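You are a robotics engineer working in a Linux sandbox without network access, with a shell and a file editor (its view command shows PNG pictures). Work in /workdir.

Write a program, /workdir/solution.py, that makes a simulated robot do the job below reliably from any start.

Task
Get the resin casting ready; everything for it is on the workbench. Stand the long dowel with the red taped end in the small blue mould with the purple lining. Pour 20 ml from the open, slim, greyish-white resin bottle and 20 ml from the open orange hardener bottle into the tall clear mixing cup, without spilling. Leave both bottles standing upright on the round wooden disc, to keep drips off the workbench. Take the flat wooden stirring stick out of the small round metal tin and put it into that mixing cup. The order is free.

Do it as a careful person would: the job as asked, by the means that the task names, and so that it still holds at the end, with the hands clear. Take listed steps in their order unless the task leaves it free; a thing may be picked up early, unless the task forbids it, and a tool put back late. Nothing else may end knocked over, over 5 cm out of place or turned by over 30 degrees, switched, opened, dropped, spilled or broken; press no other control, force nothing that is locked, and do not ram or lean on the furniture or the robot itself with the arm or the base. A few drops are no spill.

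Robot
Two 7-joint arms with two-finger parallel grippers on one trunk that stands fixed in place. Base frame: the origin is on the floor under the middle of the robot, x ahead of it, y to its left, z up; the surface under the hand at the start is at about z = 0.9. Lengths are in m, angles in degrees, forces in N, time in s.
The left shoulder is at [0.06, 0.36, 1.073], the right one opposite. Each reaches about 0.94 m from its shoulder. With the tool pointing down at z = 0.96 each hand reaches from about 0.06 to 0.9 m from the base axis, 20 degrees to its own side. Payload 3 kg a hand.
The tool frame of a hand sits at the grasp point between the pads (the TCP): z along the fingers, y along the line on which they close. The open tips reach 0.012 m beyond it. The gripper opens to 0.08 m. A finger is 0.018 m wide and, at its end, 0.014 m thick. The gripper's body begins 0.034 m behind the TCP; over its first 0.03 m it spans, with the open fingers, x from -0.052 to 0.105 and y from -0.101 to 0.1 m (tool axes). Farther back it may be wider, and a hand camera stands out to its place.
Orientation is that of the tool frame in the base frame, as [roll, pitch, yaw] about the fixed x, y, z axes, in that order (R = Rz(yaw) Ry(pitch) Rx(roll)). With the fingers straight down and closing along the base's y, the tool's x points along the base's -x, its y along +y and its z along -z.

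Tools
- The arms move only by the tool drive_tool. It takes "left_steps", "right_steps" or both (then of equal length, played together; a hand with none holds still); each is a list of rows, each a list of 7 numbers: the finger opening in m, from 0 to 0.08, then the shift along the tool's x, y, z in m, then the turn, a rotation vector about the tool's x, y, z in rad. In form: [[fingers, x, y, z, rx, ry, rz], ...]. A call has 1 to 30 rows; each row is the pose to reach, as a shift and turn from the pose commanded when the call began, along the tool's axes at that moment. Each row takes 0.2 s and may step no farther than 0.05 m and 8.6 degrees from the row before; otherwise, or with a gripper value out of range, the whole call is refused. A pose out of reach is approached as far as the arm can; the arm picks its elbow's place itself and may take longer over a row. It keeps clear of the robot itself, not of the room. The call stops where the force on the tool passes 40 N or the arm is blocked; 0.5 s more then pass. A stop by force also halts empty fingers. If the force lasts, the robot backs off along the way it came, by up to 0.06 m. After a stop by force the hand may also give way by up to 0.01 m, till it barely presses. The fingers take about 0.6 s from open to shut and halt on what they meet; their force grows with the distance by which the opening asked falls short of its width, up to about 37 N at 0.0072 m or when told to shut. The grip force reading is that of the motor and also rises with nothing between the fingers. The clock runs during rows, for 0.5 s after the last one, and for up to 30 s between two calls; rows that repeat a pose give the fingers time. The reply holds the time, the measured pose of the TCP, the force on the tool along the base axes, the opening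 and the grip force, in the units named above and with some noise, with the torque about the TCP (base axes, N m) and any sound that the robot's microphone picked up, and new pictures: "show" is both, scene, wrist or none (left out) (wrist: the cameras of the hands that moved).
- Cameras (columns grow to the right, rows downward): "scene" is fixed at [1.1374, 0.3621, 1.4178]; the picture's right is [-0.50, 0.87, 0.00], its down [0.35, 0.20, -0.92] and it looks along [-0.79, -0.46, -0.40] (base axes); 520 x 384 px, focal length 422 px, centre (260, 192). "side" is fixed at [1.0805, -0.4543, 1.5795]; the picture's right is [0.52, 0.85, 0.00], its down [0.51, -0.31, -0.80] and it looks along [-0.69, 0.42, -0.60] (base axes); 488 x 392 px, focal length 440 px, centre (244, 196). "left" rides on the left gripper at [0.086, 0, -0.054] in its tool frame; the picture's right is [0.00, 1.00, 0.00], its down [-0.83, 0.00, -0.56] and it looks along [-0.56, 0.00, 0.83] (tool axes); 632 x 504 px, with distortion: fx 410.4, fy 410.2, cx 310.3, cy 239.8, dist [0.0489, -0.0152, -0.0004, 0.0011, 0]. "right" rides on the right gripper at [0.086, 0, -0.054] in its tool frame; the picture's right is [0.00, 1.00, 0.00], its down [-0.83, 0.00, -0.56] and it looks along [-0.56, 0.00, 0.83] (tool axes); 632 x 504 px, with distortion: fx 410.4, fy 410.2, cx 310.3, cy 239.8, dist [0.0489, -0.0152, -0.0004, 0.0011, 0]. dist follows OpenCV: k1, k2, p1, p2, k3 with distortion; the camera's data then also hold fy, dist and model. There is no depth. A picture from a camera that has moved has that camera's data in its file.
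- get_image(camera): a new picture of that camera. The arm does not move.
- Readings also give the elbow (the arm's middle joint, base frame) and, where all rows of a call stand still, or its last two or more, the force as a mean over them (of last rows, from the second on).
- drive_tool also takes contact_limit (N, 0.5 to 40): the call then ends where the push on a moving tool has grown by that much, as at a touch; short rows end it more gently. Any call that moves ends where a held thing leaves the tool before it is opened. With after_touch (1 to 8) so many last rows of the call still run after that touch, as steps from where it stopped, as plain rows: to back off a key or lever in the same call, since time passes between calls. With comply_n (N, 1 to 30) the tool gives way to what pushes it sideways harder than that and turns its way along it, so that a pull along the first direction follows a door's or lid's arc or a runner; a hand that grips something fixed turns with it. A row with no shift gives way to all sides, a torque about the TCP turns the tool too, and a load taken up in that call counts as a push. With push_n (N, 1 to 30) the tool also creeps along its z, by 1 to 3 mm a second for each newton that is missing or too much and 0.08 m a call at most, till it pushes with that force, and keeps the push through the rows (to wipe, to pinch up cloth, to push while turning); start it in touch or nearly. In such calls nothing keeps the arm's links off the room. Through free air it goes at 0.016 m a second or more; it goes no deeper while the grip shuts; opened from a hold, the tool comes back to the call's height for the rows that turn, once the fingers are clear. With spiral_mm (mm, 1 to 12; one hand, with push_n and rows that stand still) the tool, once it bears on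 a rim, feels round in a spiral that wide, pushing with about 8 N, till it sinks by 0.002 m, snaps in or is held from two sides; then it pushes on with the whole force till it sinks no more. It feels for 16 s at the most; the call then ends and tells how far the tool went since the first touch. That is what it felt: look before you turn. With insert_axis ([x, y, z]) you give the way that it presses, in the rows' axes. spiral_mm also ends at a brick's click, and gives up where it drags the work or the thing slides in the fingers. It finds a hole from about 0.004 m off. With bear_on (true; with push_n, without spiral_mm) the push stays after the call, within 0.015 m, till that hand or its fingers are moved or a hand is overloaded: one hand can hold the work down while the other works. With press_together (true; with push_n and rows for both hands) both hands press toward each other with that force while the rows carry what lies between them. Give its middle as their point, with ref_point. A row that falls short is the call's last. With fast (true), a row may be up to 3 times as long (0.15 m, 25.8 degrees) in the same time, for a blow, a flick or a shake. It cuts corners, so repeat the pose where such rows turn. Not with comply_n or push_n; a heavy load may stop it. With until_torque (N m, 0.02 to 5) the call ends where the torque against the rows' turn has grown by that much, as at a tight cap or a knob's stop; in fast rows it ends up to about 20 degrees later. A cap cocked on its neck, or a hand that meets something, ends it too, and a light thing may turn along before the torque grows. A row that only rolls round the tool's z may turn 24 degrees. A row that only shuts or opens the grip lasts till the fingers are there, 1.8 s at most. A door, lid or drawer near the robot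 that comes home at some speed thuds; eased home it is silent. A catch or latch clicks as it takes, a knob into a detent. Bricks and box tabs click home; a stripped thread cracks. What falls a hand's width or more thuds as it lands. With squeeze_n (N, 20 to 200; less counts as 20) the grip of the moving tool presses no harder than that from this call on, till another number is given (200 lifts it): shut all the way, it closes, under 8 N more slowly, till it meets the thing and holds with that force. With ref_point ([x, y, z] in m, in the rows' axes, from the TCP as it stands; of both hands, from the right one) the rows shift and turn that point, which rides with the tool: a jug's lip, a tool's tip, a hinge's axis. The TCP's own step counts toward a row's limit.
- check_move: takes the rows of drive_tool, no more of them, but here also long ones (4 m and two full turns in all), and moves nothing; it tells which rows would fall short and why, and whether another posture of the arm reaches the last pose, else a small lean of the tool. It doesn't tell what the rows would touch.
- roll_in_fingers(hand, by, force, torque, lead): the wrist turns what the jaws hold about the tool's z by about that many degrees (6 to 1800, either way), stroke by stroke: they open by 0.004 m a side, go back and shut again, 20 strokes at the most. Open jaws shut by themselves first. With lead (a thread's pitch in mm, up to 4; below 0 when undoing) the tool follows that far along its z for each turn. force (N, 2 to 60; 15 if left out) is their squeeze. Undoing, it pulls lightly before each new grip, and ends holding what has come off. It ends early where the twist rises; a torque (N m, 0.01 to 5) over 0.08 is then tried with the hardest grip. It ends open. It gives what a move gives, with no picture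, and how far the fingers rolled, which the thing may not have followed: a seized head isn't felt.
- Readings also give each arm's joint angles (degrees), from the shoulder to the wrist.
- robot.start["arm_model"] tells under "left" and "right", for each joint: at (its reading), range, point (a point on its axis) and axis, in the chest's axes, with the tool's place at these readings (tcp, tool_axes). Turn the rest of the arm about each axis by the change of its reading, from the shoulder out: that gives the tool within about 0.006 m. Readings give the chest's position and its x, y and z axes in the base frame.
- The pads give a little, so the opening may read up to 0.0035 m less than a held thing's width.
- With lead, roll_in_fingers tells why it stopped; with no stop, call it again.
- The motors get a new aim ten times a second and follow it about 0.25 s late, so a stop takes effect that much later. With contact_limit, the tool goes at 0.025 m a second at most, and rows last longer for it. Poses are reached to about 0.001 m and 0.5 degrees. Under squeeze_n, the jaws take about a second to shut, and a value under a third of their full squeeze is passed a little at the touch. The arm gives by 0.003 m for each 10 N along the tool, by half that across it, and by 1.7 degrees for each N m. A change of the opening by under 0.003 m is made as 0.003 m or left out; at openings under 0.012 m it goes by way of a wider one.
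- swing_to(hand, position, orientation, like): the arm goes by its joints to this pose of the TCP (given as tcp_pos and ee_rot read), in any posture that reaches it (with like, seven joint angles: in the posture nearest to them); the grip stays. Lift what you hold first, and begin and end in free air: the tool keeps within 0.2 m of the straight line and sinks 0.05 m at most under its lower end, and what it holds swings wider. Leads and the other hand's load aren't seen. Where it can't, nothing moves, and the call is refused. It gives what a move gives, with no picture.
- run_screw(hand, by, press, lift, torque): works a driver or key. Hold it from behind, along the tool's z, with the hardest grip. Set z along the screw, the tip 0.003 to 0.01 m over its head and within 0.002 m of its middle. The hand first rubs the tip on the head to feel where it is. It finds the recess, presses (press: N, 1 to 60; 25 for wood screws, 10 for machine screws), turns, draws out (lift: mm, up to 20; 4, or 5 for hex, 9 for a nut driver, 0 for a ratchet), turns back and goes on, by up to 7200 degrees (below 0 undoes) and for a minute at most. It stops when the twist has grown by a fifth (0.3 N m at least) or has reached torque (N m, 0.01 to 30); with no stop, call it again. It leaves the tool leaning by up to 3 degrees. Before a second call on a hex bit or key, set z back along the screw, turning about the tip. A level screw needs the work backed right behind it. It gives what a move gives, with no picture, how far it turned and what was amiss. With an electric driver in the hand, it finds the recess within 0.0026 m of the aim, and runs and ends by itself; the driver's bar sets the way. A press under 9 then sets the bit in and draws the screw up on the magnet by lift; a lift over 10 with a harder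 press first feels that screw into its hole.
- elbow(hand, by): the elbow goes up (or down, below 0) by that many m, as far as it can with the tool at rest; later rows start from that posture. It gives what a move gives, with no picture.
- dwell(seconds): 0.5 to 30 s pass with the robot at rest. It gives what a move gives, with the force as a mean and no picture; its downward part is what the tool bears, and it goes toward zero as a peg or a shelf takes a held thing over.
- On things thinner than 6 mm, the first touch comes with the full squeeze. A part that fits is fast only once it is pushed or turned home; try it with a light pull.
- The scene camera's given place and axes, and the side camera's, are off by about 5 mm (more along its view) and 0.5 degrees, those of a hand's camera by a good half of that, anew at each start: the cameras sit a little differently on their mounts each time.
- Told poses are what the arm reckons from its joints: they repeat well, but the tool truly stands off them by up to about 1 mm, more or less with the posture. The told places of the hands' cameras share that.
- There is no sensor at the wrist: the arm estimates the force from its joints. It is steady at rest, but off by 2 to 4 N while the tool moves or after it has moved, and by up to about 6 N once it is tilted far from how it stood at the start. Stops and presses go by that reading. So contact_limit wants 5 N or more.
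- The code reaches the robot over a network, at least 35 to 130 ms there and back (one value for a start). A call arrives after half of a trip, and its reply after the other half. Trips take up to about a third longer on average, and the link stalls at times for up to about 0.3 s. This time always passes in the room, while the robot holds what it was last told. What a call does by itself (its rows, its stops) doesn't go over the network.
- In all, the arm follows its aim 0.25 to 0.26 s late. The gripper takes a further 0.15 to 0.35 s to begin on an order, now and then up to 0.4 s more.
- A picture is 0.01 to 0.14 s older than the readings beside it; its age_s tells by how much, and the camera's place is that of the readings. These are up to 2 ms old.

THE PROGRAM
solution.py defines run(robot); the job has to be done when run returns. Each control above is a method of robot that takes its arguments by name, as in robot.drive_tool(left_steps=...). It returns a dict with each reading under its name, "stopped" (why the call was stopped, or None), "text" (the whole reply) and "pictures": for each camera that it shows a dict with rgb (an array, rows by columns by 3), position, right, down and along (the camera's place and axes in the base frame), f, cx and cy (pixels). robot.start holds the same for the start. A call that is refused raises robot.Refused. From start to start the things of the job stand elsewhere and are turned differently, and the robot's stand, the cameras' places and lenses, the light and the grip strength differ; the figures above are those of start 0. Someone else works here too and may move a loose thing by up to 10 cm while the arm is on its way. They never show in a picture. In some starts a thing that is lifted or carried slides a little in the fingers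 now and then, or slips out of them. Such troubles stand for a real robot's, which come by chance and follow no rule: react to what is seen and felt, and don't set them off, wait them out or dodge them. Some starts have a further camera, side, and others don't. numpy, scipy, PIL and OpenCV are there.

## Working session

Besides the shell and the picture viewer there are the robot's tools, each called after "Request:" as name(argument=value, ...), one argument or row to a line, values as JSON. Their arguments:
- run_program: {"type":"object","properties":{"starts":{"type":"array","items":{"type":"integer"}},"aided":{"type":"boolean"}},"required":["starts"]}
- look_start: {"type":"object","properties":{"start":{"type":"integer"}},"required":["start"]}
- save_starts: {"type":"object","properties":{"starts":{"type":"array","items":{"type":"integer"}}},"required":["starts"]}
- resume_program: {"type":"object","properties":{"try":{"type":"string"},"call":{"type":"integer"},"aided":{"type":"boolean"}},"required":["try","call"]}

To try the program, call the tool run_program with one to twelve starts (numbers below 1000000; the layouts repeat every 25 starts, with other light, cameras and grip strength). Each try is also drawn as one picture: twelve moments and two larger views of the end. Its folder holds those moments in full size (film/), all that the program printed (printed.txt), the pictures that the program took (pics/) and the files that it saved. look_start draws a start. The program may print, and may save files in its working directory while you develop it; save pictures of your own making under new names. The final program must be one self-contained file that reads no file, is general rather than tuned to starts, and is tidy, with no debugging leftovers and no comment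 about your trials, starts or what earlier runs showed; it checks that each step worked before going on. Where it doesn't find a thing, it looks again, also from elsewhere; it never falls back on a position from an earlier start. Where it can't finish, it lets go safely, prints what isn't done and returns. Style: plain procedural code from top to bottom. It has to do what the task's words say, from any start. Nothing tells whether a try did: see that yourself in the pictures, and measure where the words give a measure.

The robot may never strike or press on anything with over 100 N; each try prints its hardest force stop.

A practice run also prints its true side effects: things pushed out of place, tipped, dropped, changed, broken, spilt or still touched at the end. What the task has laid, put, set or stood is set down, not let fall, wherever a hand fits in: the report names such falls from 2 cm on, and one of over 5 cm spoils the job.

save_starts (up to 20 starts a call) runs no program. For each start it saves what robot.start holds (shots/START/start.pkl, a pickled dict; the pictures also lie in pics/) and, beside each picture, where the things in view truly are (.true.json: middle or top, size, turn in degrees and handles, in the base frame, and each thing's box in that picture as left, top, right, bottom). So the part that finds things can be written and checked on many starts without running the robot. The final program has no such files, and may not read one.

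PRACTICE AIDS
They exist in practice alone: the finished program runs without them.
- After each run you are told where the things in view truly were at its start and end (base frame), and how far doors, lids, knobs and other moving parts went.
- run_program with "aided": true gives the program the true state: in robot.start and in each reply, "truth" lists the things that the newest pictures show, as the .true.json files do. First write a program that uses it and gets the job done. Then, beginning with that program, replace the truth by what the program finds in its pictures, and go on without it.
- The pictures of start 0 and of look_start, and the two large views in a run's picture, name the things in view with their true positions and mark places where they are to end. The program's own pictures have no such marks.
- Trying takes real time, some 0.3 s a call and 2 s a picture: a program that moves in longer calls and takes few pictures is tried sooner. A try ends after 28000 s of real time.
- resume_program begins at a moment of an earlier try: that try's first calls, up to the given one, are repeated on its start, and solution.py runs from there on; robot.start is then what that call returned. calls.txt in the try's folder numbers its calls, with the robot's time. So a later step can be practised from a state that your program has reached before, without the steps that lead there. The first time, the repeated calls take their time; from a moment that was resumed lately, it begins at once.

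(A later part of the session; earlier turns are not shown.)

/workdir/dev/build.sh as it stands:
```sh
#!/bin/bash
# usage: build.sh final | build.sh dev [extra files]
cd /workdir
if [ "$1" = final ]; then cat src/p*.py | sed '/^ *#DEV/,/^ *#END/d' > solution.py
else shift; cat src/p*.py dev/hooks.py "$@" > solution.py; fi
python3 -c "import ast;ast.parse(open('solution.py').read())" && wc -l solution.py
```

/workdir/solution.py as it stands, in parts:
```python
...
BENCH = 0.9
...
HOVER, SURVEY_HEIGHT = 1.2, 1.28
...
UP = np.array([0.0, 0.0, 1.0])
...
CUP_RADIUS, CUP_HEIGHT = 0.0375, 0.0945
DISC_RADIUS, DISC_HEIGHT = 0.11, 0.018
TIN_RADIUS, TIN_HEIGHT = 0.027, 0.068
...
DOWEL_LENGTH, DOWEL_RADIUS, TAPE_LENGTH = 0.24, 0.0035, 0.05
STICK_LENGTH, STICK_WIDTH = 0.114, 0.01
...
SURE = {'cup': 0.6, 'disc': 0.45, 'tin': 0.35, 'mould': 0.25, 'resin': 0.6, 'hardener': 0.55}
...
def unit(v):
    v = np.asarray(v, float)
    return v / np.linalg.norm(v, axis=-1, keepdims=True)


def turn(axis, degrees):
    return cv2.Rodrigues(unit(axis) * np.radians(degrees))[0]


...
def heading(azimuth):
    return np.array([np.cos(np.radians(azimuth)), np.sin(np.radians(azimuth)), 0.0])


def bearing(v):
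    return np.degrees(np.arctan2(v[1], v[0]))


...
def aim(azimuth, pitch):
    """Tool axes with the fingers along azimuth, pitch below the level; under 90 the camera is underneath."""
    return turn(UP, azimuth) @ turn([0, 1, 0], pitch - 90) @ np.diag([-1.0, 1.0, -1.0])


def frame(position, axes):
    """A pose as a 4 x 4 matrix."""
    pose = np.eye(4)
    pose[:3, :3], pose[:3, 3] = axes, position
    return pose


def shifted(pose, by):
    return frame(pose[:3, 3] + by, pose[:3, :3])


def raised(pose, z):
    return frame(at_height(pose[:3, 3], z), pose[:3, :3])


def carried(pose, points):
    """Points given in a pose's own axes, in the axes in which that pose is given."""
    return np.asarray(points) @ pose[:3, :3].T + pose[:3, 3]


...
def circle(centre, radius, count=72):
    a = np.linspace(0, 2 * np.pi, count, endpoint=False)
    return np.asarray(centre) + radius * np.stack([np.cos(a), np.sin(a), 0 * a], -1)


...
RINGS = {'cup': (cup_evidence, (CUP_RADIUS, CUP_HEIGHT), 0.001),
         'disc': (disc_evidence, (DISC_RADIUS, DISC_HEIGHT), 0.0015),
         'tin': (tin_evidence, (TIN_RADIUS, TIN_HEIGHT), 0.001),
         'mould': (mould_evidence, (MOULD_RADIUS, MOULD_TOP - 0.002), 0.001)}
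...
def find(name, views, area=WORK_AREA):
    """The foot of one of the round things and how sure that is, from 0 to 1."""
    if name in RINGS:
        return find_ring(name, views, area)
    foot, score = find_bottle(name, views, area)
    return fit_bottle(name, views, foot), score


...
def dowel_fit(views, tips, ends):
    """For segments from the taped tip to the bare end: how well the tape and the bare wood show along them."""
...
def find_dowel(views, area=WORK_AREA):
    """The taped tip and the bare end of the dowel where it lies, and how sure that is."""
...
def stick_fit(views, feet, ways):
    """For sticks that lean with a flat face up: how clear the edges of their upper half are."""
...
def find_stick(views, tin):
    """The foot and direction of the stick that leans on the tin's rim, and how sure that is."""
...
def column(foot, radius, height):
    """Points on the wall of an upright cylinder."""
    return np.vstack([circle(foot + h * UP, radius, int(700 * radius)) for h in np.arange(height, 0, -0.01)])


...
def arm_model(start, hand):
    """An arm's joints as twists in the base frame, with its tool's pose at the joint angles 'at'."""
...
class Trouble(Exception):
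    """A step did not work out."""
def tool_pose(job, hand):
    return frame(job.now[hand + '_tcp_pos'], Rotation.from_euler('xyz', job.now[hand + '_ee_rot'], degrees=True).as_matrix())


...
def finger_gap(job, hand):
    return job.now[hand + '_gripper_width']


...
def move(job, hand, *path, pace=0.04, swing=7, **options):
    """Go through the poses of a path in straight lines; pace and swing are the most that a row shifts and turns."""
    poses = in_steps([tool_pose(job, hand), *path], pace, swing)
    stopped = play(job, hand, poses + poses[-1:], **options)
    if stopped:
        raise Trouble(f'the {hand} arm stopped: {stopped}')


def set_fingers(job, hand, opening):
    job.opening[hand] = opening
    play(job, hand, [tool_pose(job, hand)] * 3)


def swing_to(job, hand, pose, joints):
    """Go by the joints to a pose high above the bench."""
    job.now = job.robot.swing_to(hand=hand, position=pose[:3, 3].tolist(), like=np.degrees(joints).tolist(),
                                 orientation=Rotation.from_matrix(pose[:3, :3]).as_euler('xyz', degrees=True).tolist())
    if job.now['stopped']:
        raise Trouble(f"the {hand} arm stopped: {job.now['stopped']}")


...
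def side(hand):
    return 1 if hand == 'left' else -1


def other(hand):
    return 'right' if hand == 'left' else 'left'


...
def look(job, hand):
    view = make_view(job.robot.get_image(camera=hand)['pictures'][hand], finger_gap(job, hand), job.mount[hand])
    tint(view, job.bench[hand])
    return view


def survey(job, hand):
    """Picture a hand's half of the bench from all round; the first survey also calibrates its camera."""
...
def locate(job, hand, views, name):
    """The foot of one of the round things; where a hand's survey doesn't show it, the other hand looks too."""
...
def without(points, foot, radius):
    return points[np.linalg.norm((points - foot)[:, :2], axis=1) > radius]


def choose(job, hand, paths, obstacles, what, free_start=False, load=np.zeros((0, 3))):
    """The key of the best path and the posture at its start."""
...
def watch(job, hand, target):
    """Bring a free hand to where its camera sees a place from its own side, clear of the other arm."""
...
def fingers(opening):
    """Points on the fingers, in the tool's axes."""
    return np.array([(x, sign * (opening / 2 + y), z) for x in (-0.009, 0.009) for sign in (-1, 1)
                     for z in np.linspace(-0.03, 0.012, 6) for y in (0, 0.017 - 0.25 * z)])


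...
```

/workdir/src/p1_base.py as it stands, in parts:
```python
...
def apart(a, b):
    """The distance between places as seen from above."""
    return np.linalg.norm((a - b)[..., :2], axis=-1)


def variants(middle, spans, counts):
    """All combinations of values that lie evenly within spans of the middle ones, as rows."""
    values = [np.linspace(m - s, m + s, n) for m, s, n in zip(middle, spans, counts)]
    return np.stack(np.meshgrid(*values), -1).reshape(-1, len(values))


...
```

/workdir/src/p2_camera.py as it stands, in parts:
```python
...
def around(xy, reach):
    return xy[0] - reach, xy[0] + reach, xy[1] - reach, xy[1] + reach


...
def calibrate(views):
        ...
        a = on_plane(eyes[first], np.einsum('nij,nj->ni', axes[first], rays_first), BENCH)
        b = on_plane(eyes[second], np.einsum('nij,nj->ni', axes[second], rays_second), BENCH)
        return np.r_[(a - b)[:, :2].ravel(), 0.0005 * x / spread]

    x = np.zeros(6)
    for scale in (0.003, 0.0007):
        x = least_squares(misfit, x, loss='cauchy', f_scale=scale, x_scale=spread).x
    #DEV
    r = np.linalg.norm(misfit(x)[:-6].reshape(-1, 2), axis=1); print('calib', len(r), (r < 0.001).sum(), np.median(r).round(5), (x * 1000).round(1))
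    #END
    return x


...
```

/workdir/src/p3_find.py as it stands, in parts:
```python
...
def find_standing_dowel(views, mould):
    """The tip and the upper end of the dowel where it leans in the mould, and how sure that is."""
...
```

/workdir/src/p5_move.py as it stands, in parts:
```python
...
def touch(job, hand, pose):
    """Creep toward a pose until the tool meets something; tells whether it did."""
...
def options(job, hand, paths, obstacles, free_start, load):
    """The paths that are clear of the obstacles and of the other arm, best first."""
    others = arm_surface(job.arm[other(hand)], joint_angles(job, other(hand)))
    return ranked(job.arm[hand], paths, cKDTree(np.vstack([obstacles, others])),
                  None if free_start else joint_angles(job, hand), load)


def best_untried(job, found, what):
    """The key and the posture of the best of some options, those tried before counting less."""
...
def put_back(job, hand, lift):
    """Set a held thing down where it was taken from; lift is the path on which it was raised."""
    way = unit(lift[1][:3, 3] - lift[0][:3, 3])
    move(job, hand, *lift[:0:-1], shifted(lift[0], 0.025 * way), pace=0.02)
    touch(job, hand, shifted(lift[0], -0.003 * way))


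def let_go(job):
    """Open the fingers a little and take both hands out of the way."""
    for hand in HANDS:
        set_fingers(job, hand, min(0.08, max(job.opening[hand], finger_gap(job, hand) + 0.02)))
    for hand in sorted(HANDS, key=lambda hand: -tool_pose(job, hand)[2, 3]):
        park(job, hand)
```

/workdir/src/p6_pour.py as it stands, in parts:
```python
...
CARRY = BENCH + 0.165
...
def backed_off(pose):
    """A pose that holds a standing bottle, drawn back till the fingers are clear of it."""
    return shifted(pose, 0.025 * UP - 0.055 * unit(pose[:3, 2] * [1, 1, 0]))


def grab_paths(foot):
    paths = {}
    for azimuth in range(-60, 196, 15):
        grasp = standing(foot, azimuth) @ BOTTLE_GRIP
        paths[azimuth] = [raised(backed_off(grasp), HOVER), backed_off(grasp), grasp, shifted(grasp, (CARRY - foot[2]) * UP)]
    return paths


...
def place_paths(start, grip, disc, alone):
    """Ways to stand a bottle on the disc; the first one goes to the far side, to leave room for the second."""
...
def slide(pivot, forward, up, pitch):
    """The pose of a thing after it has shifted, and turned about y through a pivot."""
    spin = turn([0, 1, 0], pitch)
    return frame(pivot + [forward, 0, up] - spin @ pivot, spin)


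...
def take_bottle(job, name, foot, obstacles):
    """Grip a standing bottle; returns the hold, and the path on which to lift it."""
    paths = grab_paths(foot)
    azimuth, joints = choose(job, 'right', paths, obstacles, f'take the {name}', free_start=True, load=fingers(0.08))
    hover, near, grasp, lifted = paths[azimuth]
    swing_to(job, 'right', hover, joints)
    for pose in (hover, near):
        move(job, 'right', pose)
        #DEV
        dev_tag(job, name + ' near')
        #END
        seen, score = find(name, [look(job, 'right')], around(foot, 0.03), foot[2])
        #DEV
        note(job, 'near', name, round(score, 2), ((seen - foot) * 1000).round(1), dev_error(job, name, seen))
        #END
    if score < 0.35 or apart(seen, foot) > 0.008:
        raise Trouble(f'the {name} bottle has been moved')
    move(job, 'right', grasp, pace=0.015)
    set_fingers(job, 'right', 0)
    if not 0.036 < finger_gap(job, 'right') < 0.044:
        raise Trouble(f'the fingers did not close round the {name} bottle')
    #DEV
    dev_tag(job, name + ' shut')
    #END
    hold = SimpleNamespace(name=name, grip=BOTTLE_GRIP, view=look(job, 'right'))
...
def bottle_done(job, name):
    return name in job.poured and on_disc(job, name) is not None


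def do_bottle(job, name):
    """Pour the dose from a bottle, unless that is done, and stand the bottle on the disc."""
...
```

```bash
cd /workdir; python3 - <<'E'
p='src/p6_pour.py'; s=open(p).read()
s=s.replace('''        paths[azimuth] = [raised(backed_off(grasp), HOVER), backed_off(grasp), grasp, shifted(grasp, (CARRY - foot[2]) * UP)]''','''        far = shifted(grasp, 0.1 * UP - 0.11 * heading(azimuth))
        paths[azimuth] = [raised(far, HOVER), far, backed_off(grasp), grasp, shifted(grasp, (CARRY - foot[2]) * UP)]''')
s=s.replace("hover, near, grasp, lifted = paths[azimuth]","hover, far, near, grasp, lifted = paths[azimuth]").replace("for pose in (hover, near):","for pose in (far, near):")
s=s.replace('''    if score < 0.35 or apart(seen, foot) > 0.008:
        raise Trouble(f'the {name} bottle has been moved')''','''        if score < 0.35 or apart(seen, foot) > 0.008:
            raise Trouble(f'the {name} bottle is no longer where it was')''')
open(p,'w').write(s)
E
cat > src/p7_rods.py <<'E'

# ---------------------------------------------------------------- the stick and the dowel

def leaning(foot, azimuth, lean):
    """A rod's pose: its z runs up the rod, which leans toward azimuth, and its x points out of its upper side."""
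    return frame(foot, turn(UP, azimuth) @ turn([0, 1, 0], lean) @ turn(UP, 180))


def rod_pose(foot, way):
    return leaning(foot, bearing(way), np.degrees(np.arccos(unit(way)[2])))


def along(pose, distance):
    return shifted(pose, distance * pose[:3, 2])


def rod_points(pose, length):
    return np.linspace(pose[:3, 3], along(pose, length)[:3, 3], int(length / 0.008))


def rod_grip(name, view, tool, grip):
    """The tool's pose in a held rod's axes, as the other hand's view shows it, and how sure that is."""
    nominal, best = np.linalg.inv(grip), np.zeros(3)
    for spans, counts in (((0.012, 0.024, 30), (7, 13, 61)), ((0.003, 0.003, 1.5), (5, 7, 7))):
        tries = variants(best, spans, counts)
        if abs(nominal[0, 2]) > 0.7:
            tries[:, :2] = tries[:, 1::-1]
        rods = np.array([tool @ slide(np.zeros(3), *x) @ nominal for x in tries])
        feet, ways = rods[:, :3, 3], rods[:, :3, 2]
        if name == 'stick':
            score = stick_fit([view], feet + STICK_LENGTH * ways, -ways, tool[:3, 1])
        else:
            score = np.mean(dowel_fit([view], feet, feet + DOWEL_LENGTH * ways), 0)
        k = np.argmax(score - 0.03 * np.linalg.norm(tries / (0.02, 0.02, 20), axis=1))
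        best = variants(best, spans, counts)[k]
    return np.linalg.inv(rods[k]) @ tool, float(score[k])


def bring_rod(job, hand, name, grip, holder, place_paths, obstacles):
    """Carry a rod to just above its holder, while the other hand checks both; returns the rest of the way."""
    place = locate(job, holder)
    for _ in range(4):
        paths = place_paths(grip, place)
        wall = column(place, *RINGS[holder][1])
        key, joints = choose(job, hand, paths, np.vstack([obstacles, wall]), f'put the {name} into the {holder}', True, fingers(0.015))
        high, over, *rest = paths[key]
        swing_to(job, hand, high, joints)
        move(job, hand, over, pace=0.025)
        #DEV
        dev_tag(job, name + ' over'); job.robot.grip = grip; look(job, hand)
        #END
        seen, view = watch(job, other(hand), holder, place, over[:3, 1])
        held, score = rod_grip(name, view, tool_pose(job, hand), grip)
        slid = np.linalg.norm(np.linalg.inv(held)[:3, 3] - np.linalg.inv(grip)[:3, 3])
        #DEV
        note(job, 'rod', name, 'score', round(score, 2), 'slid', round(slid, 4), 'error', dev_rod(job, name, over @ np.linalg.inv(grip)), dev_rod(job, name, over @ np.linalg.inv(held)))
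        #END
        if score < 0.2:
            raise Trouble(f'the {name} is not in the hand')
        if slid < 0.006 and apart(seen, place) < 0.006:
            return over, *rest
        grip, place = held, seen
        move(job, hand, high)
    raise Trouble(f'the {name} could not be lined up with the {holder}')


def stick_grab_paths(stick):
    """The fingers come down the stick's line and take its upper end by the flat faces."""
    paths = {}
    for flip in (0, 180):
        grasp = stick @ frame([0, 0, STICK_LENGTH - 0.007], turn(UP, 90 + flip) @ aim(0, 90))
        out = along(grasp, -0.085)
        paths[flip] = [raised(out, SURVEY_HEIGHT), out, grasp]
    return paths


def stick_place_paths(grip, cup):
    paths = {}
    for key in [(azimuth, lean, spin) for azimuth in range(0, 360, 30) for lean in (15, 22) for spin in range(0, 360, 45)]:
        azimuth, lean, spin = key
        stick = leaning(cup - 0.014 * heading(azimuth) + 0.004 * UP, azimuth, lean) @ frame([0, 0, 0], turn(UP, spin))
        over = shifted(along(stick, 0.075), 0.04 * UP) @ grip
        paths[key] = [raised(over, SURVEY_HEIGHT), over, along(stick, 0.075) @ grip, along(stick, 0.02) @ grip, stick @ grip]
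    return paths


def stick_done(job):
    #DEV
    note(job, 'stick in cup', round(find_stick(job.views, locate(job, 'cup'), CUP_RADIUS, CUP_HEIGHT)[2], 2))
    #END
    return 'stick' in job.released and find_stick(job.views, locate(job, 'cup'), CUP_RADIUS, CUP_HEIGHT)[2] > SURE['stick']


def do_stick(job):
    """Take the stick out of the tin and stand it in the cup."""
    tin = locate(job, 'tin')
    foot, way, score = find_stick(job.views, tin, TIN_RADIUS, TIN_HEIGHT)
    stick = rod_pose(foot, way)
    #DEV
    note(job, 'stick', round(score, 2), dev_rod(job, 'stick', stick))
    #END
    if score < SURE['stick']:
        raise Trouble('the stick is not in the tin')
    obstacles = np.vstack([without(job.clutter, tin, 0.06), column(tin, TIN_RADIUS, TIN_HEIGHT), job.dowel])
    paths = stick_grab_paths(stick)
    flip, joints = choose(job, 'left', paths, obstacles, 'take the stick', free_start=True)
    high, out, grasp = paths[flip]
    job.opening['left'] = 0.03
    swing_to(job, 'left', high, joints)
    move(job, 'left', out)
    #DEV
    dev_tag(job, 'stick near')
    #END
    seen, score = find('tin', [look(job, 'left')], around(tin, 0.03))
    #DEV
    note(job, 'near tin', round(score, 2), ((seen - tin) * 1000).round(1), dev_error(job, 'tin', seen))
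    #END
    if score < 0.15 or apart(seen, tin) > 0.006:
        raise Trouble('the tin is no longer where it was')
    move(job, 'left', grasp, pace=0.012)
    set_fingers(job, 'left', 0)
    #DEV
    dev_tag(job, 'stick shut'); look(job, 'left')
    #END
    move(job, 'left', out, pace=0.012)
    move(job, 'left', high, pace=0.025)
    try:
        over, *inward, down = bring_rod(job, 'left', 'stick', np.linalg.inv(stick) @ grasp, 'cup', stick_place_paths, obstacles)
        move(job, 'left', *inward, pace=0.012)
    except Trouble:
        move(job, 'left', raised(tool_pose(job, 'left'), SURVEY_HEIGHT))
        swing_to(job, 'left', high, joints)
        put_back(job, 'left', [grasp, out])
        raise
    touch(job, 'left', down)
    set_fingers(job, 'left', 0.015)
    job.released.add('stick')
    move(job, 'left', along(tool_pose(job, 'left'), -0.06), pace=0.012)


def dowel_grip(spot, tilt, flip):
    """The tool's pose in the axes of the lying dowel, with the finger tips just above the bench top."""
    axes = turn([0, 1, 0], tilt - 90) @ turn(UP, flip)
    tips = 0.009 * abs(np.sin(np.radians(tilt))) + 0.001 - DOWEL_RADIUS
    return frame(np.array([tips, 0, spot]) - 0.012 * axes[:, 2], axes)


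def dowel_grab_paths(dowel):
    paths = {}
    for key in [(spot, tilt, flip) for spot in np.arange(0.02, 0.231, 0.015) for tilt in (-28, -15, 0, 15, 28) for flip in (0, 180)]:
        grasp = dowel @ dowel_grip(*key)
        paths[key] = [raised(grasp, SURVEY_HEIGHT), shifted(grasp, 0.07 * UP), grasp]
    return paths


def dowel_place_paths(grip, mould):
    """The dowel goes into the mould taped end first and is leant toward the rim before it is let go."""
    paths = {}
    for azimuth in range(-180, 180, 15):
        inside = leaning(mould - 0.006 * heading(azimuth) + 0.018 * UP, azimuth, 16)
        leant = leaning(mould - 0.011 * heading(azimuth) + 0.018 * UP, azimuth, 30) @ grip
        over, away = along(inside, 0.06) @ grip, along(leant, -0.06)
        paths[azimuth] = [shifted(over, 0.15 * UP), over, inside @ grip, leant, away, shifted(away, 0.15 * UP)]
    return paths


def dowel_lay_paths(start, grip, obstacles):
    """Ways to lay the held dowel down where it has the most room round it."""
    tree = cKDTree(obstacles[:, :2])
    lying = {(x, y, azimuth): leaning([x, y, BENCH + DOWEL_RADIUS] - 0.5 * DOWEL_LENGTH * heading(azimuth), azimuth, 90)
             for x, y, azimuth in variants((0.58, 0.2, 165), (0.15, 0.3, 165), (7, 13, 12))}
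    roomy = sorted(lying, key=lambda key: -tree.query(rod_points(lying[key], DOWEL_LENGTH)[:, :2])[0].min())[:80]
    return {key: [start, raised(lying[key] @ grip, start[2, 3]), lying[key] @ grip] for key in roomy}


def plan_dowel(job, dowel, mould, obstacles):
    """The hand, grip and posture for taking the dowel, and whether that grip also serves to stand it in the mould."""
    paths = dowel_grab_paths(dowel)
    grabs = {hand: options(job, hand, paths, obstacles, True, fingers(0.03)) for hand in HANDS}
    direct = []
    for hand in HANDS:
        for key in list(dict.fromkeys(key for _, key, _ in grabs[hand] if key[0] > 0.075))[:6]:
            places = options(job, hand, dowel_place_paths(dowel_grip(*key), mould), obstacles, True, fingers(0.015))
            direct += [(min(merit, places[0][0]), (hand, key), joints) for merit, k, joints in grabs[hand] if places and k == key]
    found = direct or [(merit, (hand, key), joints) for hand in HANDS for merit, key, joints in grabs[hand]]
    (hand, key), joints = best_untried(job, sorted(found, key=lambda option: -option[0]), 'take the dowel')
    return hand, dowel_grip(*key), paths[key], joints, bool(direct)


def dowel_done(job):
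    job.dowel = NOTHING
    if 'dowel' in job.released:
        tip, end, score = find_standing_dowel(job.views, locate(job, 'mould'))
        #DEV
        note(job, 'dowel in mould', round(score, 2), dev_rod(job, 'dowel', rod_pose(tip, end - tip)))
        #END
        if score > SURE['dowel']:
            job.dowel = np.linspace(tip, end, 30)
    return len(job.dowel) > 0


def do_dowel(job):
    """Stand the dowel in the mould or, if it can't be gripped for that where it lies, lay it in a free place."""
    mould = locate(job, 'mould')
    tip, end, score = find_dowel(job.views)
    if score < SURE['dowel']:
        raise Trouble('the dowel is not to be found')
    dowel = rod_pose(tip, end - tip)
    obstacles = np.vstack([job.clutter, column(locate(job, 'cup'), CUP_RADIUS, CUP_HEIGHT + 0.01)])
    #DEV
    note(job, 'dowel', round(score, 2), dev_rod(job, 'dowel', dowel))
    #END
    hand, grip, (high, near, grasp), joints, direct = plan_dowel(job, dowel, mould, obstacles)
    job.opening[hand] = 0.03
    swing_to(job, hand, high, joints)
    move(job, hand, near)
    #DEV
    dev_tag(job, 'dowel near'); look(job, hand)
    #END
    move(job, hand, shifted(grasp, 0.016 * UP), pace=0.015)
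    touch(job, hand, shifted(grasp, -0.003 * UP))
    move(job, hand, shifted(tool_pose(job, hand), 0.001 * UP))
    set_fingers(job, hand, 0)
    #DEV
    dev_tag(job, 'dowel shut'); look(job, hand); note(job, 'gap', finger_gap(job, hand))
    #END
    if not 0.002 < finger_gap(job, hand) < 0.01:
        raise Trouble('the fingers did not close on the dowel')
    move(job, hand, near, pace=0.012)
    move(job, hand, high, pace=0.025)
    try:
        if not direct:
            paths = dowel_lay_paths(high, grip, np.vstack([obstacles, circle(mould, 0.12), circle(locate(job, 'disc'), DISC_RADIUS)]))
            load = rod_points(np.linalg.inv(grip), DOWEL_LENGTH)
            put_back(job, hand, paths[choose(job, hand, paths, obstacles, 'lay the dowel down', load=load)[0]][:0:-1])
            return
        over, inside, leant, away, clear = bring_rod(job, hand, 'dowel', grip, 'mould', dowel_place_paths, without(obstacles, mould, 0.05))
    except Trouble:
        move(job, hand, raised(tool_pose(job, hand), max(SURVEY_HEIGHT, tool_pose(job, hand)[2, 3] + 0.15)))
        swing_to(job, hand, high, joints)
        put_back(job, hand, [grasp, near])
        raise
    touch(job, hand, shifted(inside, -0.006 * UP))
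    #DEV
    dev_tag(job, 'dowel in'); _, v = watch(job, other(hand), 'mould', mould, over[:3, 1]); note(job, 'in', dev_truth(job, 'dowel'), dev_truth(job, 'mould'))
    #END
    set_fingers(job, hand, 0.03)
    job.released.add('dowel')
    move(job, hand, along(tool_pose(job, hand), -0.06), pace=0.012)
    move(job, hand, shifted(tool_pose(job, hand), 0.15 * UP))
E
cat > src/p8_job.py <<'E'

# ---------------------------------------------------------------- the job

# Each step as (what it is, the check that it is done, the doing).
STEPS = [('pouring 20 ml of resin and standing its bottle on the disc',
          lambda job: bottle_done(job, 'resin'), lambda job: do_bottle(job, 'resin')),
         ('pouring 20 ml of hardener and standing its bottle on the disc',
          lambda job: bottle_done(job, 'hardener'), lambda job: do_bottle(job, 'hardener')),
         ('putting the stirring stick into the mixing cup', stick_done, do_stick),
         ('standing the dowel in the mould', dowel_done, do_dowel)]
TRIES = 6


def is_done(job, check):
    try:
        return check(job)
    except Trouble:
        return False


def work(job):
    """Survey the bench and take up the first step that isn't done, till none is left or none has a try left."""
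    tries = Counter()
    while True:
        survey(job)
        job.undone = [step for step in STEPS if not is_done(job, step[1])]
        due = [step for step in job.undone if tries[step] < TRIES]
        if not due:
            return
        step = min(due, key=lambda step: tries[step] // 3)
        tries[step] += 1
        try:
            step[2](job)
        except (Trouble, job.robot.Refused) as trouble:
            print(f'Setback in {step[0]}: {trouble}')
            job.setbacks += 1
        let_go(job)


def run(robot):
    #DEV
    robot = Spy(robot)
    #END
    job = SimpleNamespace(robot=robot, now=robot.start, arm={hand: arm_model(robot.start, hand) for hand in HANDS},
                          opening={hand: 0.08 for hand in HANDS}, mount={}, bench={}, seen={}, tried=Counter(),
                          setbacks=0, goal={}, poured={}, released=set(), dowel=NOTHING, undone=STEPS)
    #DEV
    return dev_run(job)
    #END
    try:
        work(job)
    except (Trouble, robot.Refused) as trouble:
        print(f'Stopping: {trouble}')
    for name, amount in job.poured.items():
        print(f'Poured {amount:.1f} ml of {name}.')
    for what, _, _ in job.undone:
        print(f'Not done: {what}.')
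E
cat > dev/hooks.py <<'E'

import pickle, time, traceback
np.set_printoptions(precision=4, suppress=True, linewidth=200)
NAMES = {'cup': 'mixing cup', 'disc': 'round table top', 'tin': 'stick tin', 'mould': 'silicone mould', 'resin': 'resin bottle',
         'hardener': 'hardener bottle', 'dowel': 'taped dowel', 'stick': 'stirring stick'}
SPY = []
class Spy:
    def __init__(self, robot):
        self.robot = robot; self.start = robot.start; self.Refused = robot.Refused; self.T = {}; self.log = []; self.n = 0; self.now = robot.start; self.tag = ''; self.grip = None
        SPY.append(self); self.f = open('dev.txt', 'w'); self.t0 = time.time()
        self.take('start', {}, robot.start)
    def take(self, name, kw, r):
        if 'clock' in r and 'left_tcp_pos' in r: self.now = r
        t = r.get('truth') or []
        if isinstance(t, dict): t = t['things']
        for o in t:
            old = self.T.get(o['name'])
            if old and 'centre' in o and name == 'get_image' and np.linalg.norm(np.subtract(old['centre'], o['centre'])) > 0.004 and not self.tag.startswith(tuple(k for k in ('resin', 'hardener', 'stick', 'dowel') if NAMES[k] == o['name'] and 'near' not in self.tag)):
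                note(None, 'TRUTH', o['name'], old['centre'], '->', o['centre'], 'tilt', o.get('tilt'), 'tag', self.tag)
            self.T[o['name']] = o
        self.log.append(dict(n=self.n, call=name, cam=kw.get('camera'), tag=self.tag, truth=t if name in ('get_image', 'start') else [], grip=self.grip,
                             now={k: v for k, v in self.now.items() if k.startswith(('left', 'right', 'clock'))}, text=r.get('text') if r.get('stopped') else None))
    def __getattr__(self, name):
        def call(**kw):
            self.n += 1
            r = getattr(self.robot, name)(**kw); self.take(name, kw, r)
            if r.get('stopped') and 'contact_limit' not in kw: note(None, 'STOPPED', r['stopped'][:150])
            for line in (r.get('text') or '').split('\n'):
                if 'sound' in line.lower() or 'heard' in line.lower(): note(None, 'SOUND', line[:150])
            return r
        return call
def note(job, *a):
    if SPY: s = SPY[-1]; print('[%d %.0fs]' % (s.n, s.now['clock']), *a, file=s.f, flush=True)
def dev_error(job, name, foot):
    o = job.robot.T.get(NAMES[name])
    return '' if o is None else ((foot - o['centre'])[:2] * 1000).round(1)
def dev_held(job, name, pose):
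    o = job.robot.T.get(NAMES[name])
    return '' if o is None else ((carried(np.linalg.inv(pose), o['centre']) - [0, 0, 0.06]) * 1000).round(1)
def dev_rod(job, name, pose):
    o = job.robot.T.get(NAMES[name])
    if o is None: return ''
    c = (carried(np.linalg.inv(pose), o['centre']) - [0, 0, o['size'][0] / 2]) * 1000
    return f"{c.round(1)} elev {np.degrees(np.arcsin(pose[2, 2])):.0f}/{o['tilt']} az {bearing(pose[:3, 2]):.0f}/{o['yaw']}"
def dev_truth(job, name): return {k: v for k, v in job.robot.T.get(NAMES[name], {}).items() if k in ('centre', 'tilt', 'yaw', 'foot_top_z')}
def dev_tag(job, tag): job.robot.tag = tag
_print = print
def dev_run(job):
    global print
    print = lambda *a, **k: (_print(*a, **k), 'file' in k or note(None, *a))
    try: work(job)
    except Exception: print(traceback.format_exc()[-700:])
    pickle.dump(dict(log=job.robot.log, mount=job.mount, bench=job.bench), open('log.pkl', 'wb'))
    print('clock', job.robot.now['clock'], 'calls', job.robot.n, 'real', round(time.time() - job.robot.t0), {k: round(float(v), 1) for k, v in job.poured.items()}, 'undone', [s[0][:25] for s in job.undone])
E
sed -i "s/; print('calib', len(r)/; note(None, 'calib', len(r)/" src/p2_camera.py
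cat >> dev/off.py <<'E'
def note(job,*a): pass
E
dev/build.sh dev; python3 -m pyflakes solution.py 2>/dev/null | head
```

```text
1596 solution.py
```

```bash
cd /workdir; wc -l src/* dev/hooks.py; grep -c '^def ' solution.py; grep '^def ' solution.py | sed 's/(.*//' | sort | uniq -d
```

```text
  126 src/p1_base.py
  140 src/p2_camera.py
  293 src/p3_find.py
  134 src/p4_plan.py
  207 src/p5_move.py
  335 src/p6_pour.py
  250 src/p7_rods.py
   57 src/p8_job.py
   54 dev/hooks.py
 1596 total
142
```

Request:
run_program(
  starts=[2,3,7],
  aided=true,
)

```text
start 2: the program ran to its end; ended at 1052 s after 665 calls; force stops 0; side effects: spare stick was dropped, not set down; picture: runs/010_start2/film.png
truly, at the start (base frame, m): taped dowel middle [0.341, 0.451, 0.903], turned -153.0 degrees; silicone mould middle [0.397, 0.054, 0.931], turned 90.0 degrees; resin bottle middle [0.39, -0.2, 0.96], turned -14.0 degrees; mixing cup middle [0.59, -0.132, 0.947], turned -138.0 degrees; round table top middle [0.459, -0.443, 0.909], turned -94.0 degrees; hardener bottle middle [0.811, -0.186, 0.96], turned 7.0 degrees; stirring stick middle [0.571, 0.181, 0.954], turned 85.0 degrees; resin box lid middle [0.424, 0.329, 1.042], turned to 36.5 degrees (shut 0.0, open 170.0); putty plug middle [0.77, 0.095, 1.007], turned 90.0 degrees; stick tin middle [0.56, 0.17, 0.934], turned 90.0 degrees; measuring cup middle [0.568, 0.082, 0.916], turned -120.0 degrees; putty scrap middle [0.636, -0.244, 0.901], turned 62.0 degrees; bottle cap middle [0.7, -0.35, 0.908], turned 90.0 degrees; measuring cup middle [0.574, 0.014, 0.916], turned 110.0 degrees; bottle cap middle [0.7, -0.42, 0.908], turned 90.0 degrees; vase middle [0.77, 0.095, 0.96],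 turned 90.0 degrees
truly, at the end (base frame, m): taped dowel middle [0.296, 0.06, 0.925], turned -4.0 degrees; silicone mould middle [0.411, 0.054, 0.931], turned 93.0 degrees; resin bottle middle [0.434, -0.4, 0.978], turned -60.0 degrees; mixing cup middle [0.59, -0.132, 0.947], turned -138.0 degrees; round table top middle [0.459, -0.443, 0.909], turned -94.0 degrees; hardener bottle middle [0.5, -0.465, 0.978], turned 79.0 degrees; stirring stick middle [0.567, 0.172, 0.969], turned -128.0 degrees; resin box lid middle [0.424, 0.329, 1.042], turned to 36.5 degrees (shut 0.0, open 170.0); sheathing tape middle [0.43, -0.65, 0.93], turned 90.0 degrees; paint stand middle [0.409, 0.586, 0.925], turned 24.0 degrees; tape scrap middle [0.355, 0.571, 0.911], turned 26.0 degrees; paint stand middle [0.377, 0.67, 0.924], turned 102.0 degrees; paint stand middle [0.259, 0.638, 0.925], turned 82.0 degrees; resin box middle [0.423, 0.33, 0.963], turned 60.0 degrees
truly, parts that move: resin box lid turns from 0 (shut) to 170 (open) degrees: 36.5 at the start, 36.5 to 36.5 on the way, 36.5 at the end
Setback in putting the stirring stick into the mixing cup: it found no way there; nothing moved
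Setback in pouring 20 ml of resin and standing its bottle on the disc: the resin is not to be found
Setback in standing the dowel in the mould: the dowel is not to be found
Setback in standing the dowel in the mould: the dowel is not to be found
Setback in pouring 20 ml of resin and standing its bottle on the disc: the resin is not to be found
Setback in standing the dowel in the mould: the dowel is not to be found
Setback in standing the dowel in the mould: the dowel is not to be found
Setback in pouring 20 ml of resin and standing its bottle on the disc: the resin is not to be found
Setback in standing the dowel in the mould: the dowel is not to be found
clock 1051.8 calls 665 real 2816 {'resin': 20.1, 'hardener': 20.9} undone ['standing the dowel in the']

start 3: the program ran to its end; ended at 1331 s after 788 calls; force stops 1, the hardest at 40 N; side effects: none; picture: runs/010_start3/film.png
truly, at the start (base frame, m): taped dowel middle [0.507, 0.319, 0.903], turned -91.0 degrees; silicone mould middle [0.398, 0.053, 0.931], turned 90.0 degrees; resin bottle middle [0.489, -0.223, 0.96], turned -160.0 degrees; mixing cup middle [0.717, -0.12, 0.947], turned 100.0 degrees; round table top middle [0.373, -0.419, 0.909], turned 42.0 degrees; hardener bottle middle [0.603, -0.372, 0.96], turned 99.0 degrees; stirring stick middle [0.571, 0.181, 0.954], turned 85.0 degrees; resin box lid middle [0.424, 0.329, 1.042], turned to 36.5 degrees (shut 0.0, open 170.0); stick tin middle [0.56, 0.17, 0.934], turned 90.0 degrees; crumpled cling film middle [0.398, 0.048, 0.918]; plywood offcut middle [0.415, 0.091, 0.906], turned 94.0 degrees; measuring cup middle [0.569, 0.082, 0.916], turned -120.0 degrees; resin box middle [0.423, 0.329, 0.963], turned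 60.0 degrees; measuring cup middle [0.575, 0.014, 0.916], turned 110.0 degrees; putty plug middle [0.771, 0.095, 1.007], turned 90.0 degrees
truly, at the end (base frame, m): taped dowel middle [0.308, 0.023, 0.928], turned 18.0 degrees; silicone mould middle [0.415, 0.06, 0.931], turned 95.0 degrees; resin bottle middle [0.488, -0.222, 0.96], turned -170.0 degrees; mixing cup middle [0.717, -0.12, 0.947], turned 100.0 degrees; round table top middle [0.373, -0.419, 0.909], turned 42.0 degrees; hardener bottle middle [0.333, -0.394, 0.978], turned -170.0 degrees; stirring stick middle [0.563, 0.179, 0.951], turned 81.0 degrees; resin box lid middle [0.424, 0.329, 1.042], turned to 36.5 degrees (shut 0.0, open 170.0); sheathing tape middle [0.43, -0.65, 0.93], turned 90.0 degrees; paint stand middle [0.409, 0.586, 0.925], turned 24.0 degrees; tape scrap middle [0.355, 0.571, 0.911], turned 26.0 degrees; paint stand middle [0.378, 0.67, 0.924], turned 102.0 degrees; paint stand middle [0.259, 0.638, 0.925], turned 82.0 degrees; resin box middle [0.423, 0.329, 0.963], turned 60.0 degrees
truly, parts that move: resin box lid turns from 0 (shut) to 170 (open) degrees: 36.5 at the start, 36.5 to 36.5 on the way, 36.5 at the end
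Setback in pouring 20 ml of resin and standing its bottle on the disc: the resin could not be measured out
Setback in pouring 20 ml of resin and standing its bottle on the disc: the resin could not be measured out
Setback in pouring 20 ml of resin and standing its bottle on the disc: the resin could not be measured out
Setback in putting the stirring stick into the mixing cup: there is no clear way to put the stick into the cup
Setback in putting the stirring stick into the mixing cup: there is no clear way to put the stick into the cup
Setback in putting the stirring stick into the mixing cup: there is no clear way to put the stick into the cup
Setback in pouring 20 ml of hardener and standing its bottle on the disc: the hardener is not to be found
Setback in standing the dowel in the mould: the dowel is not in the hand
Setback in standing the dowel in the mould: the dowel is not to be found
Setback in pouring 20 ml of resin and standing its bottle on the disc: the resin could not be measured out
Setback in pouring 20 ml of resin and standing its bottle on the disc: the resin could not be measured out
nce
    return -ring_edge(sample(view['light'], pixels), seen, DISC_RADIUS - 0.001, step, 0.02)
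            ~~~~~~~~~^^^^^^^^^^^^^^^^^^^^^^^^^^^^^^^^^^^^^^^^^^^^^^^^^^^^^^^^^^^^^^^^^^^^^^
  File "solution.py", line 286, in ring_edge
    slopes = np.gradient(image)
    raise ValueError(
        "Shape of array too small to calculate a numerical gradient, "
        "at least (edge_order + 1) elements are required.")
ValueError: Shape of array too small to calculate a numerical gradient, at least (edge_order + 1) elements are required.

clock 1331.3 calls 788 real 3885 {'hardener': 20.6} undone ['pouring 20 ml of resin an', 'putting the stirring stic', 'standing the dowel in the']

start 7: the program ran to its end; ended at 1343 s after 799 calls; force stops 1, the hardest at 40 N; side effects: spare stick was dropped, not set down; picture: runs/010_start7/film.png
truly, at the start (base frame, m): taped dowel middle [0.362, 0.282, 0.903], turned -7.0 degrees; silicone mould middle [0.397, 0.104, 0.931], turned 90.0 degrees; resin bottle middle [0.491, -0.124, 0.96], turned -95.0 degrees; mixing cup middle [0.69, -0.022, 0.947], turned 29.0 degrees; round table top middle [0.355, -0.291, 0.909], turned -93.0 degrees; hardener bottle middle [0.694, -0.228, 0.96], turned -32.0 degrees; stirring stick middle [0.571, 0.231, 0.954], turned 85.0 degrees; putty plug middle [0.77, 0.145, 1.007], turned 90.0 degrees; stick tin middle [0.56, 0.22, 0.934], turned 90.0 degrees; resin box lid middle [0.424, 0.379, 1.042], turned to 36.5 degrees (shut 0.0, open 170.0); measuring cup middle [0.568, 0.132, 0.916], turned -120.0 degrees; vase middle [0.77, 0.145, 0.96], turned 90.0 degrees; measuring cup middle [0.574, 0.064, 0.916], turned 110.0 degrees; resin box middle [0.423, 0.38, 0.963], turned 60.0 degrees; putty scrap middle [0.636, -0.194, 0.901], turned 62.0 degrees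; plywood offcut middle [0.414, 0.141, 0.906], turned 94.0 degrees
truly, at the end (base frame, m): taped dowel middle [0.288, 0.11, 0.914], turned 17.0 degrees; silicone mould middle [0.412, 0.109, 0.931], turned 93.0 degrees; resin bottle middle [0.311, -0.278, 0.978], turned -80.0 degrees; mixing cup middle [0.69, -0.022, 0.947], turned 29.0 degrees; round table top middle [0.355, -0.291, 0.909], turned -93.0 degrees; hardener bottle middle [0.39, -0.257, 0.978], turned 73.0 degrees; stirring stick middle [0.586, 0.307, 0.881], turned -98.0 degrees; resin box lid middle [0.424, 0.379, 1.042], turned to 36.5 degrees (shut 0.0, open 170.0); sheathing tape middle [0.43, -0.6, 0.93], turned 90.0 degrees; resin box middle [0.423, 0.38, 0.963], turned 60.0 degrees; tape scrap middle [0.355, 0.621, 0.911], turned 26.0 degrees; paint stand middle [0.409, 0.636, 0.925], turned 24.0 degrees; paint stand middle [0.259, 0.688, 0.925], turned 82.0 degrees
truly, parts that move: resin box lid turns from 0 (shut) to 170 (open) degrees: 36.5 at the start, 36.5 to 36.5 on the way, 36.5 at the end
Setback in putting the stirring stick into the mixing cup: there is no clear way to put the stick into the cup
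Setback in putting the stirring stick into the mixing cup: it found no way there; nothing moved
Setback in putting the stirring stick into the mixing cup: the stick could not be lined up with the cup
Setback in standing the dowel in the mould: the fingers did not close on the dowel
Setback in standing the dowel in the mould: the fingers did not close on the dowel
Setback in putting the stirring stick into the mixing cup: the stick is not in the tin
Setback in putting the stirring stick into the mixing cup: the stick is not in the tin
Setback in putting the stirring stick into the mixing cup: the stick is not in the tin
Setback in standing the dowel in the mould: the fingers did not close on the dowel
Setback in standing the dowel in the mould: the fingers did not close on the dowel
clock 1343.0 calls 799 real 3557 {'resin': 19.6, 'hardener': 21.9} undone ['putting the stirring stic', 'standing the dowel in the']
```

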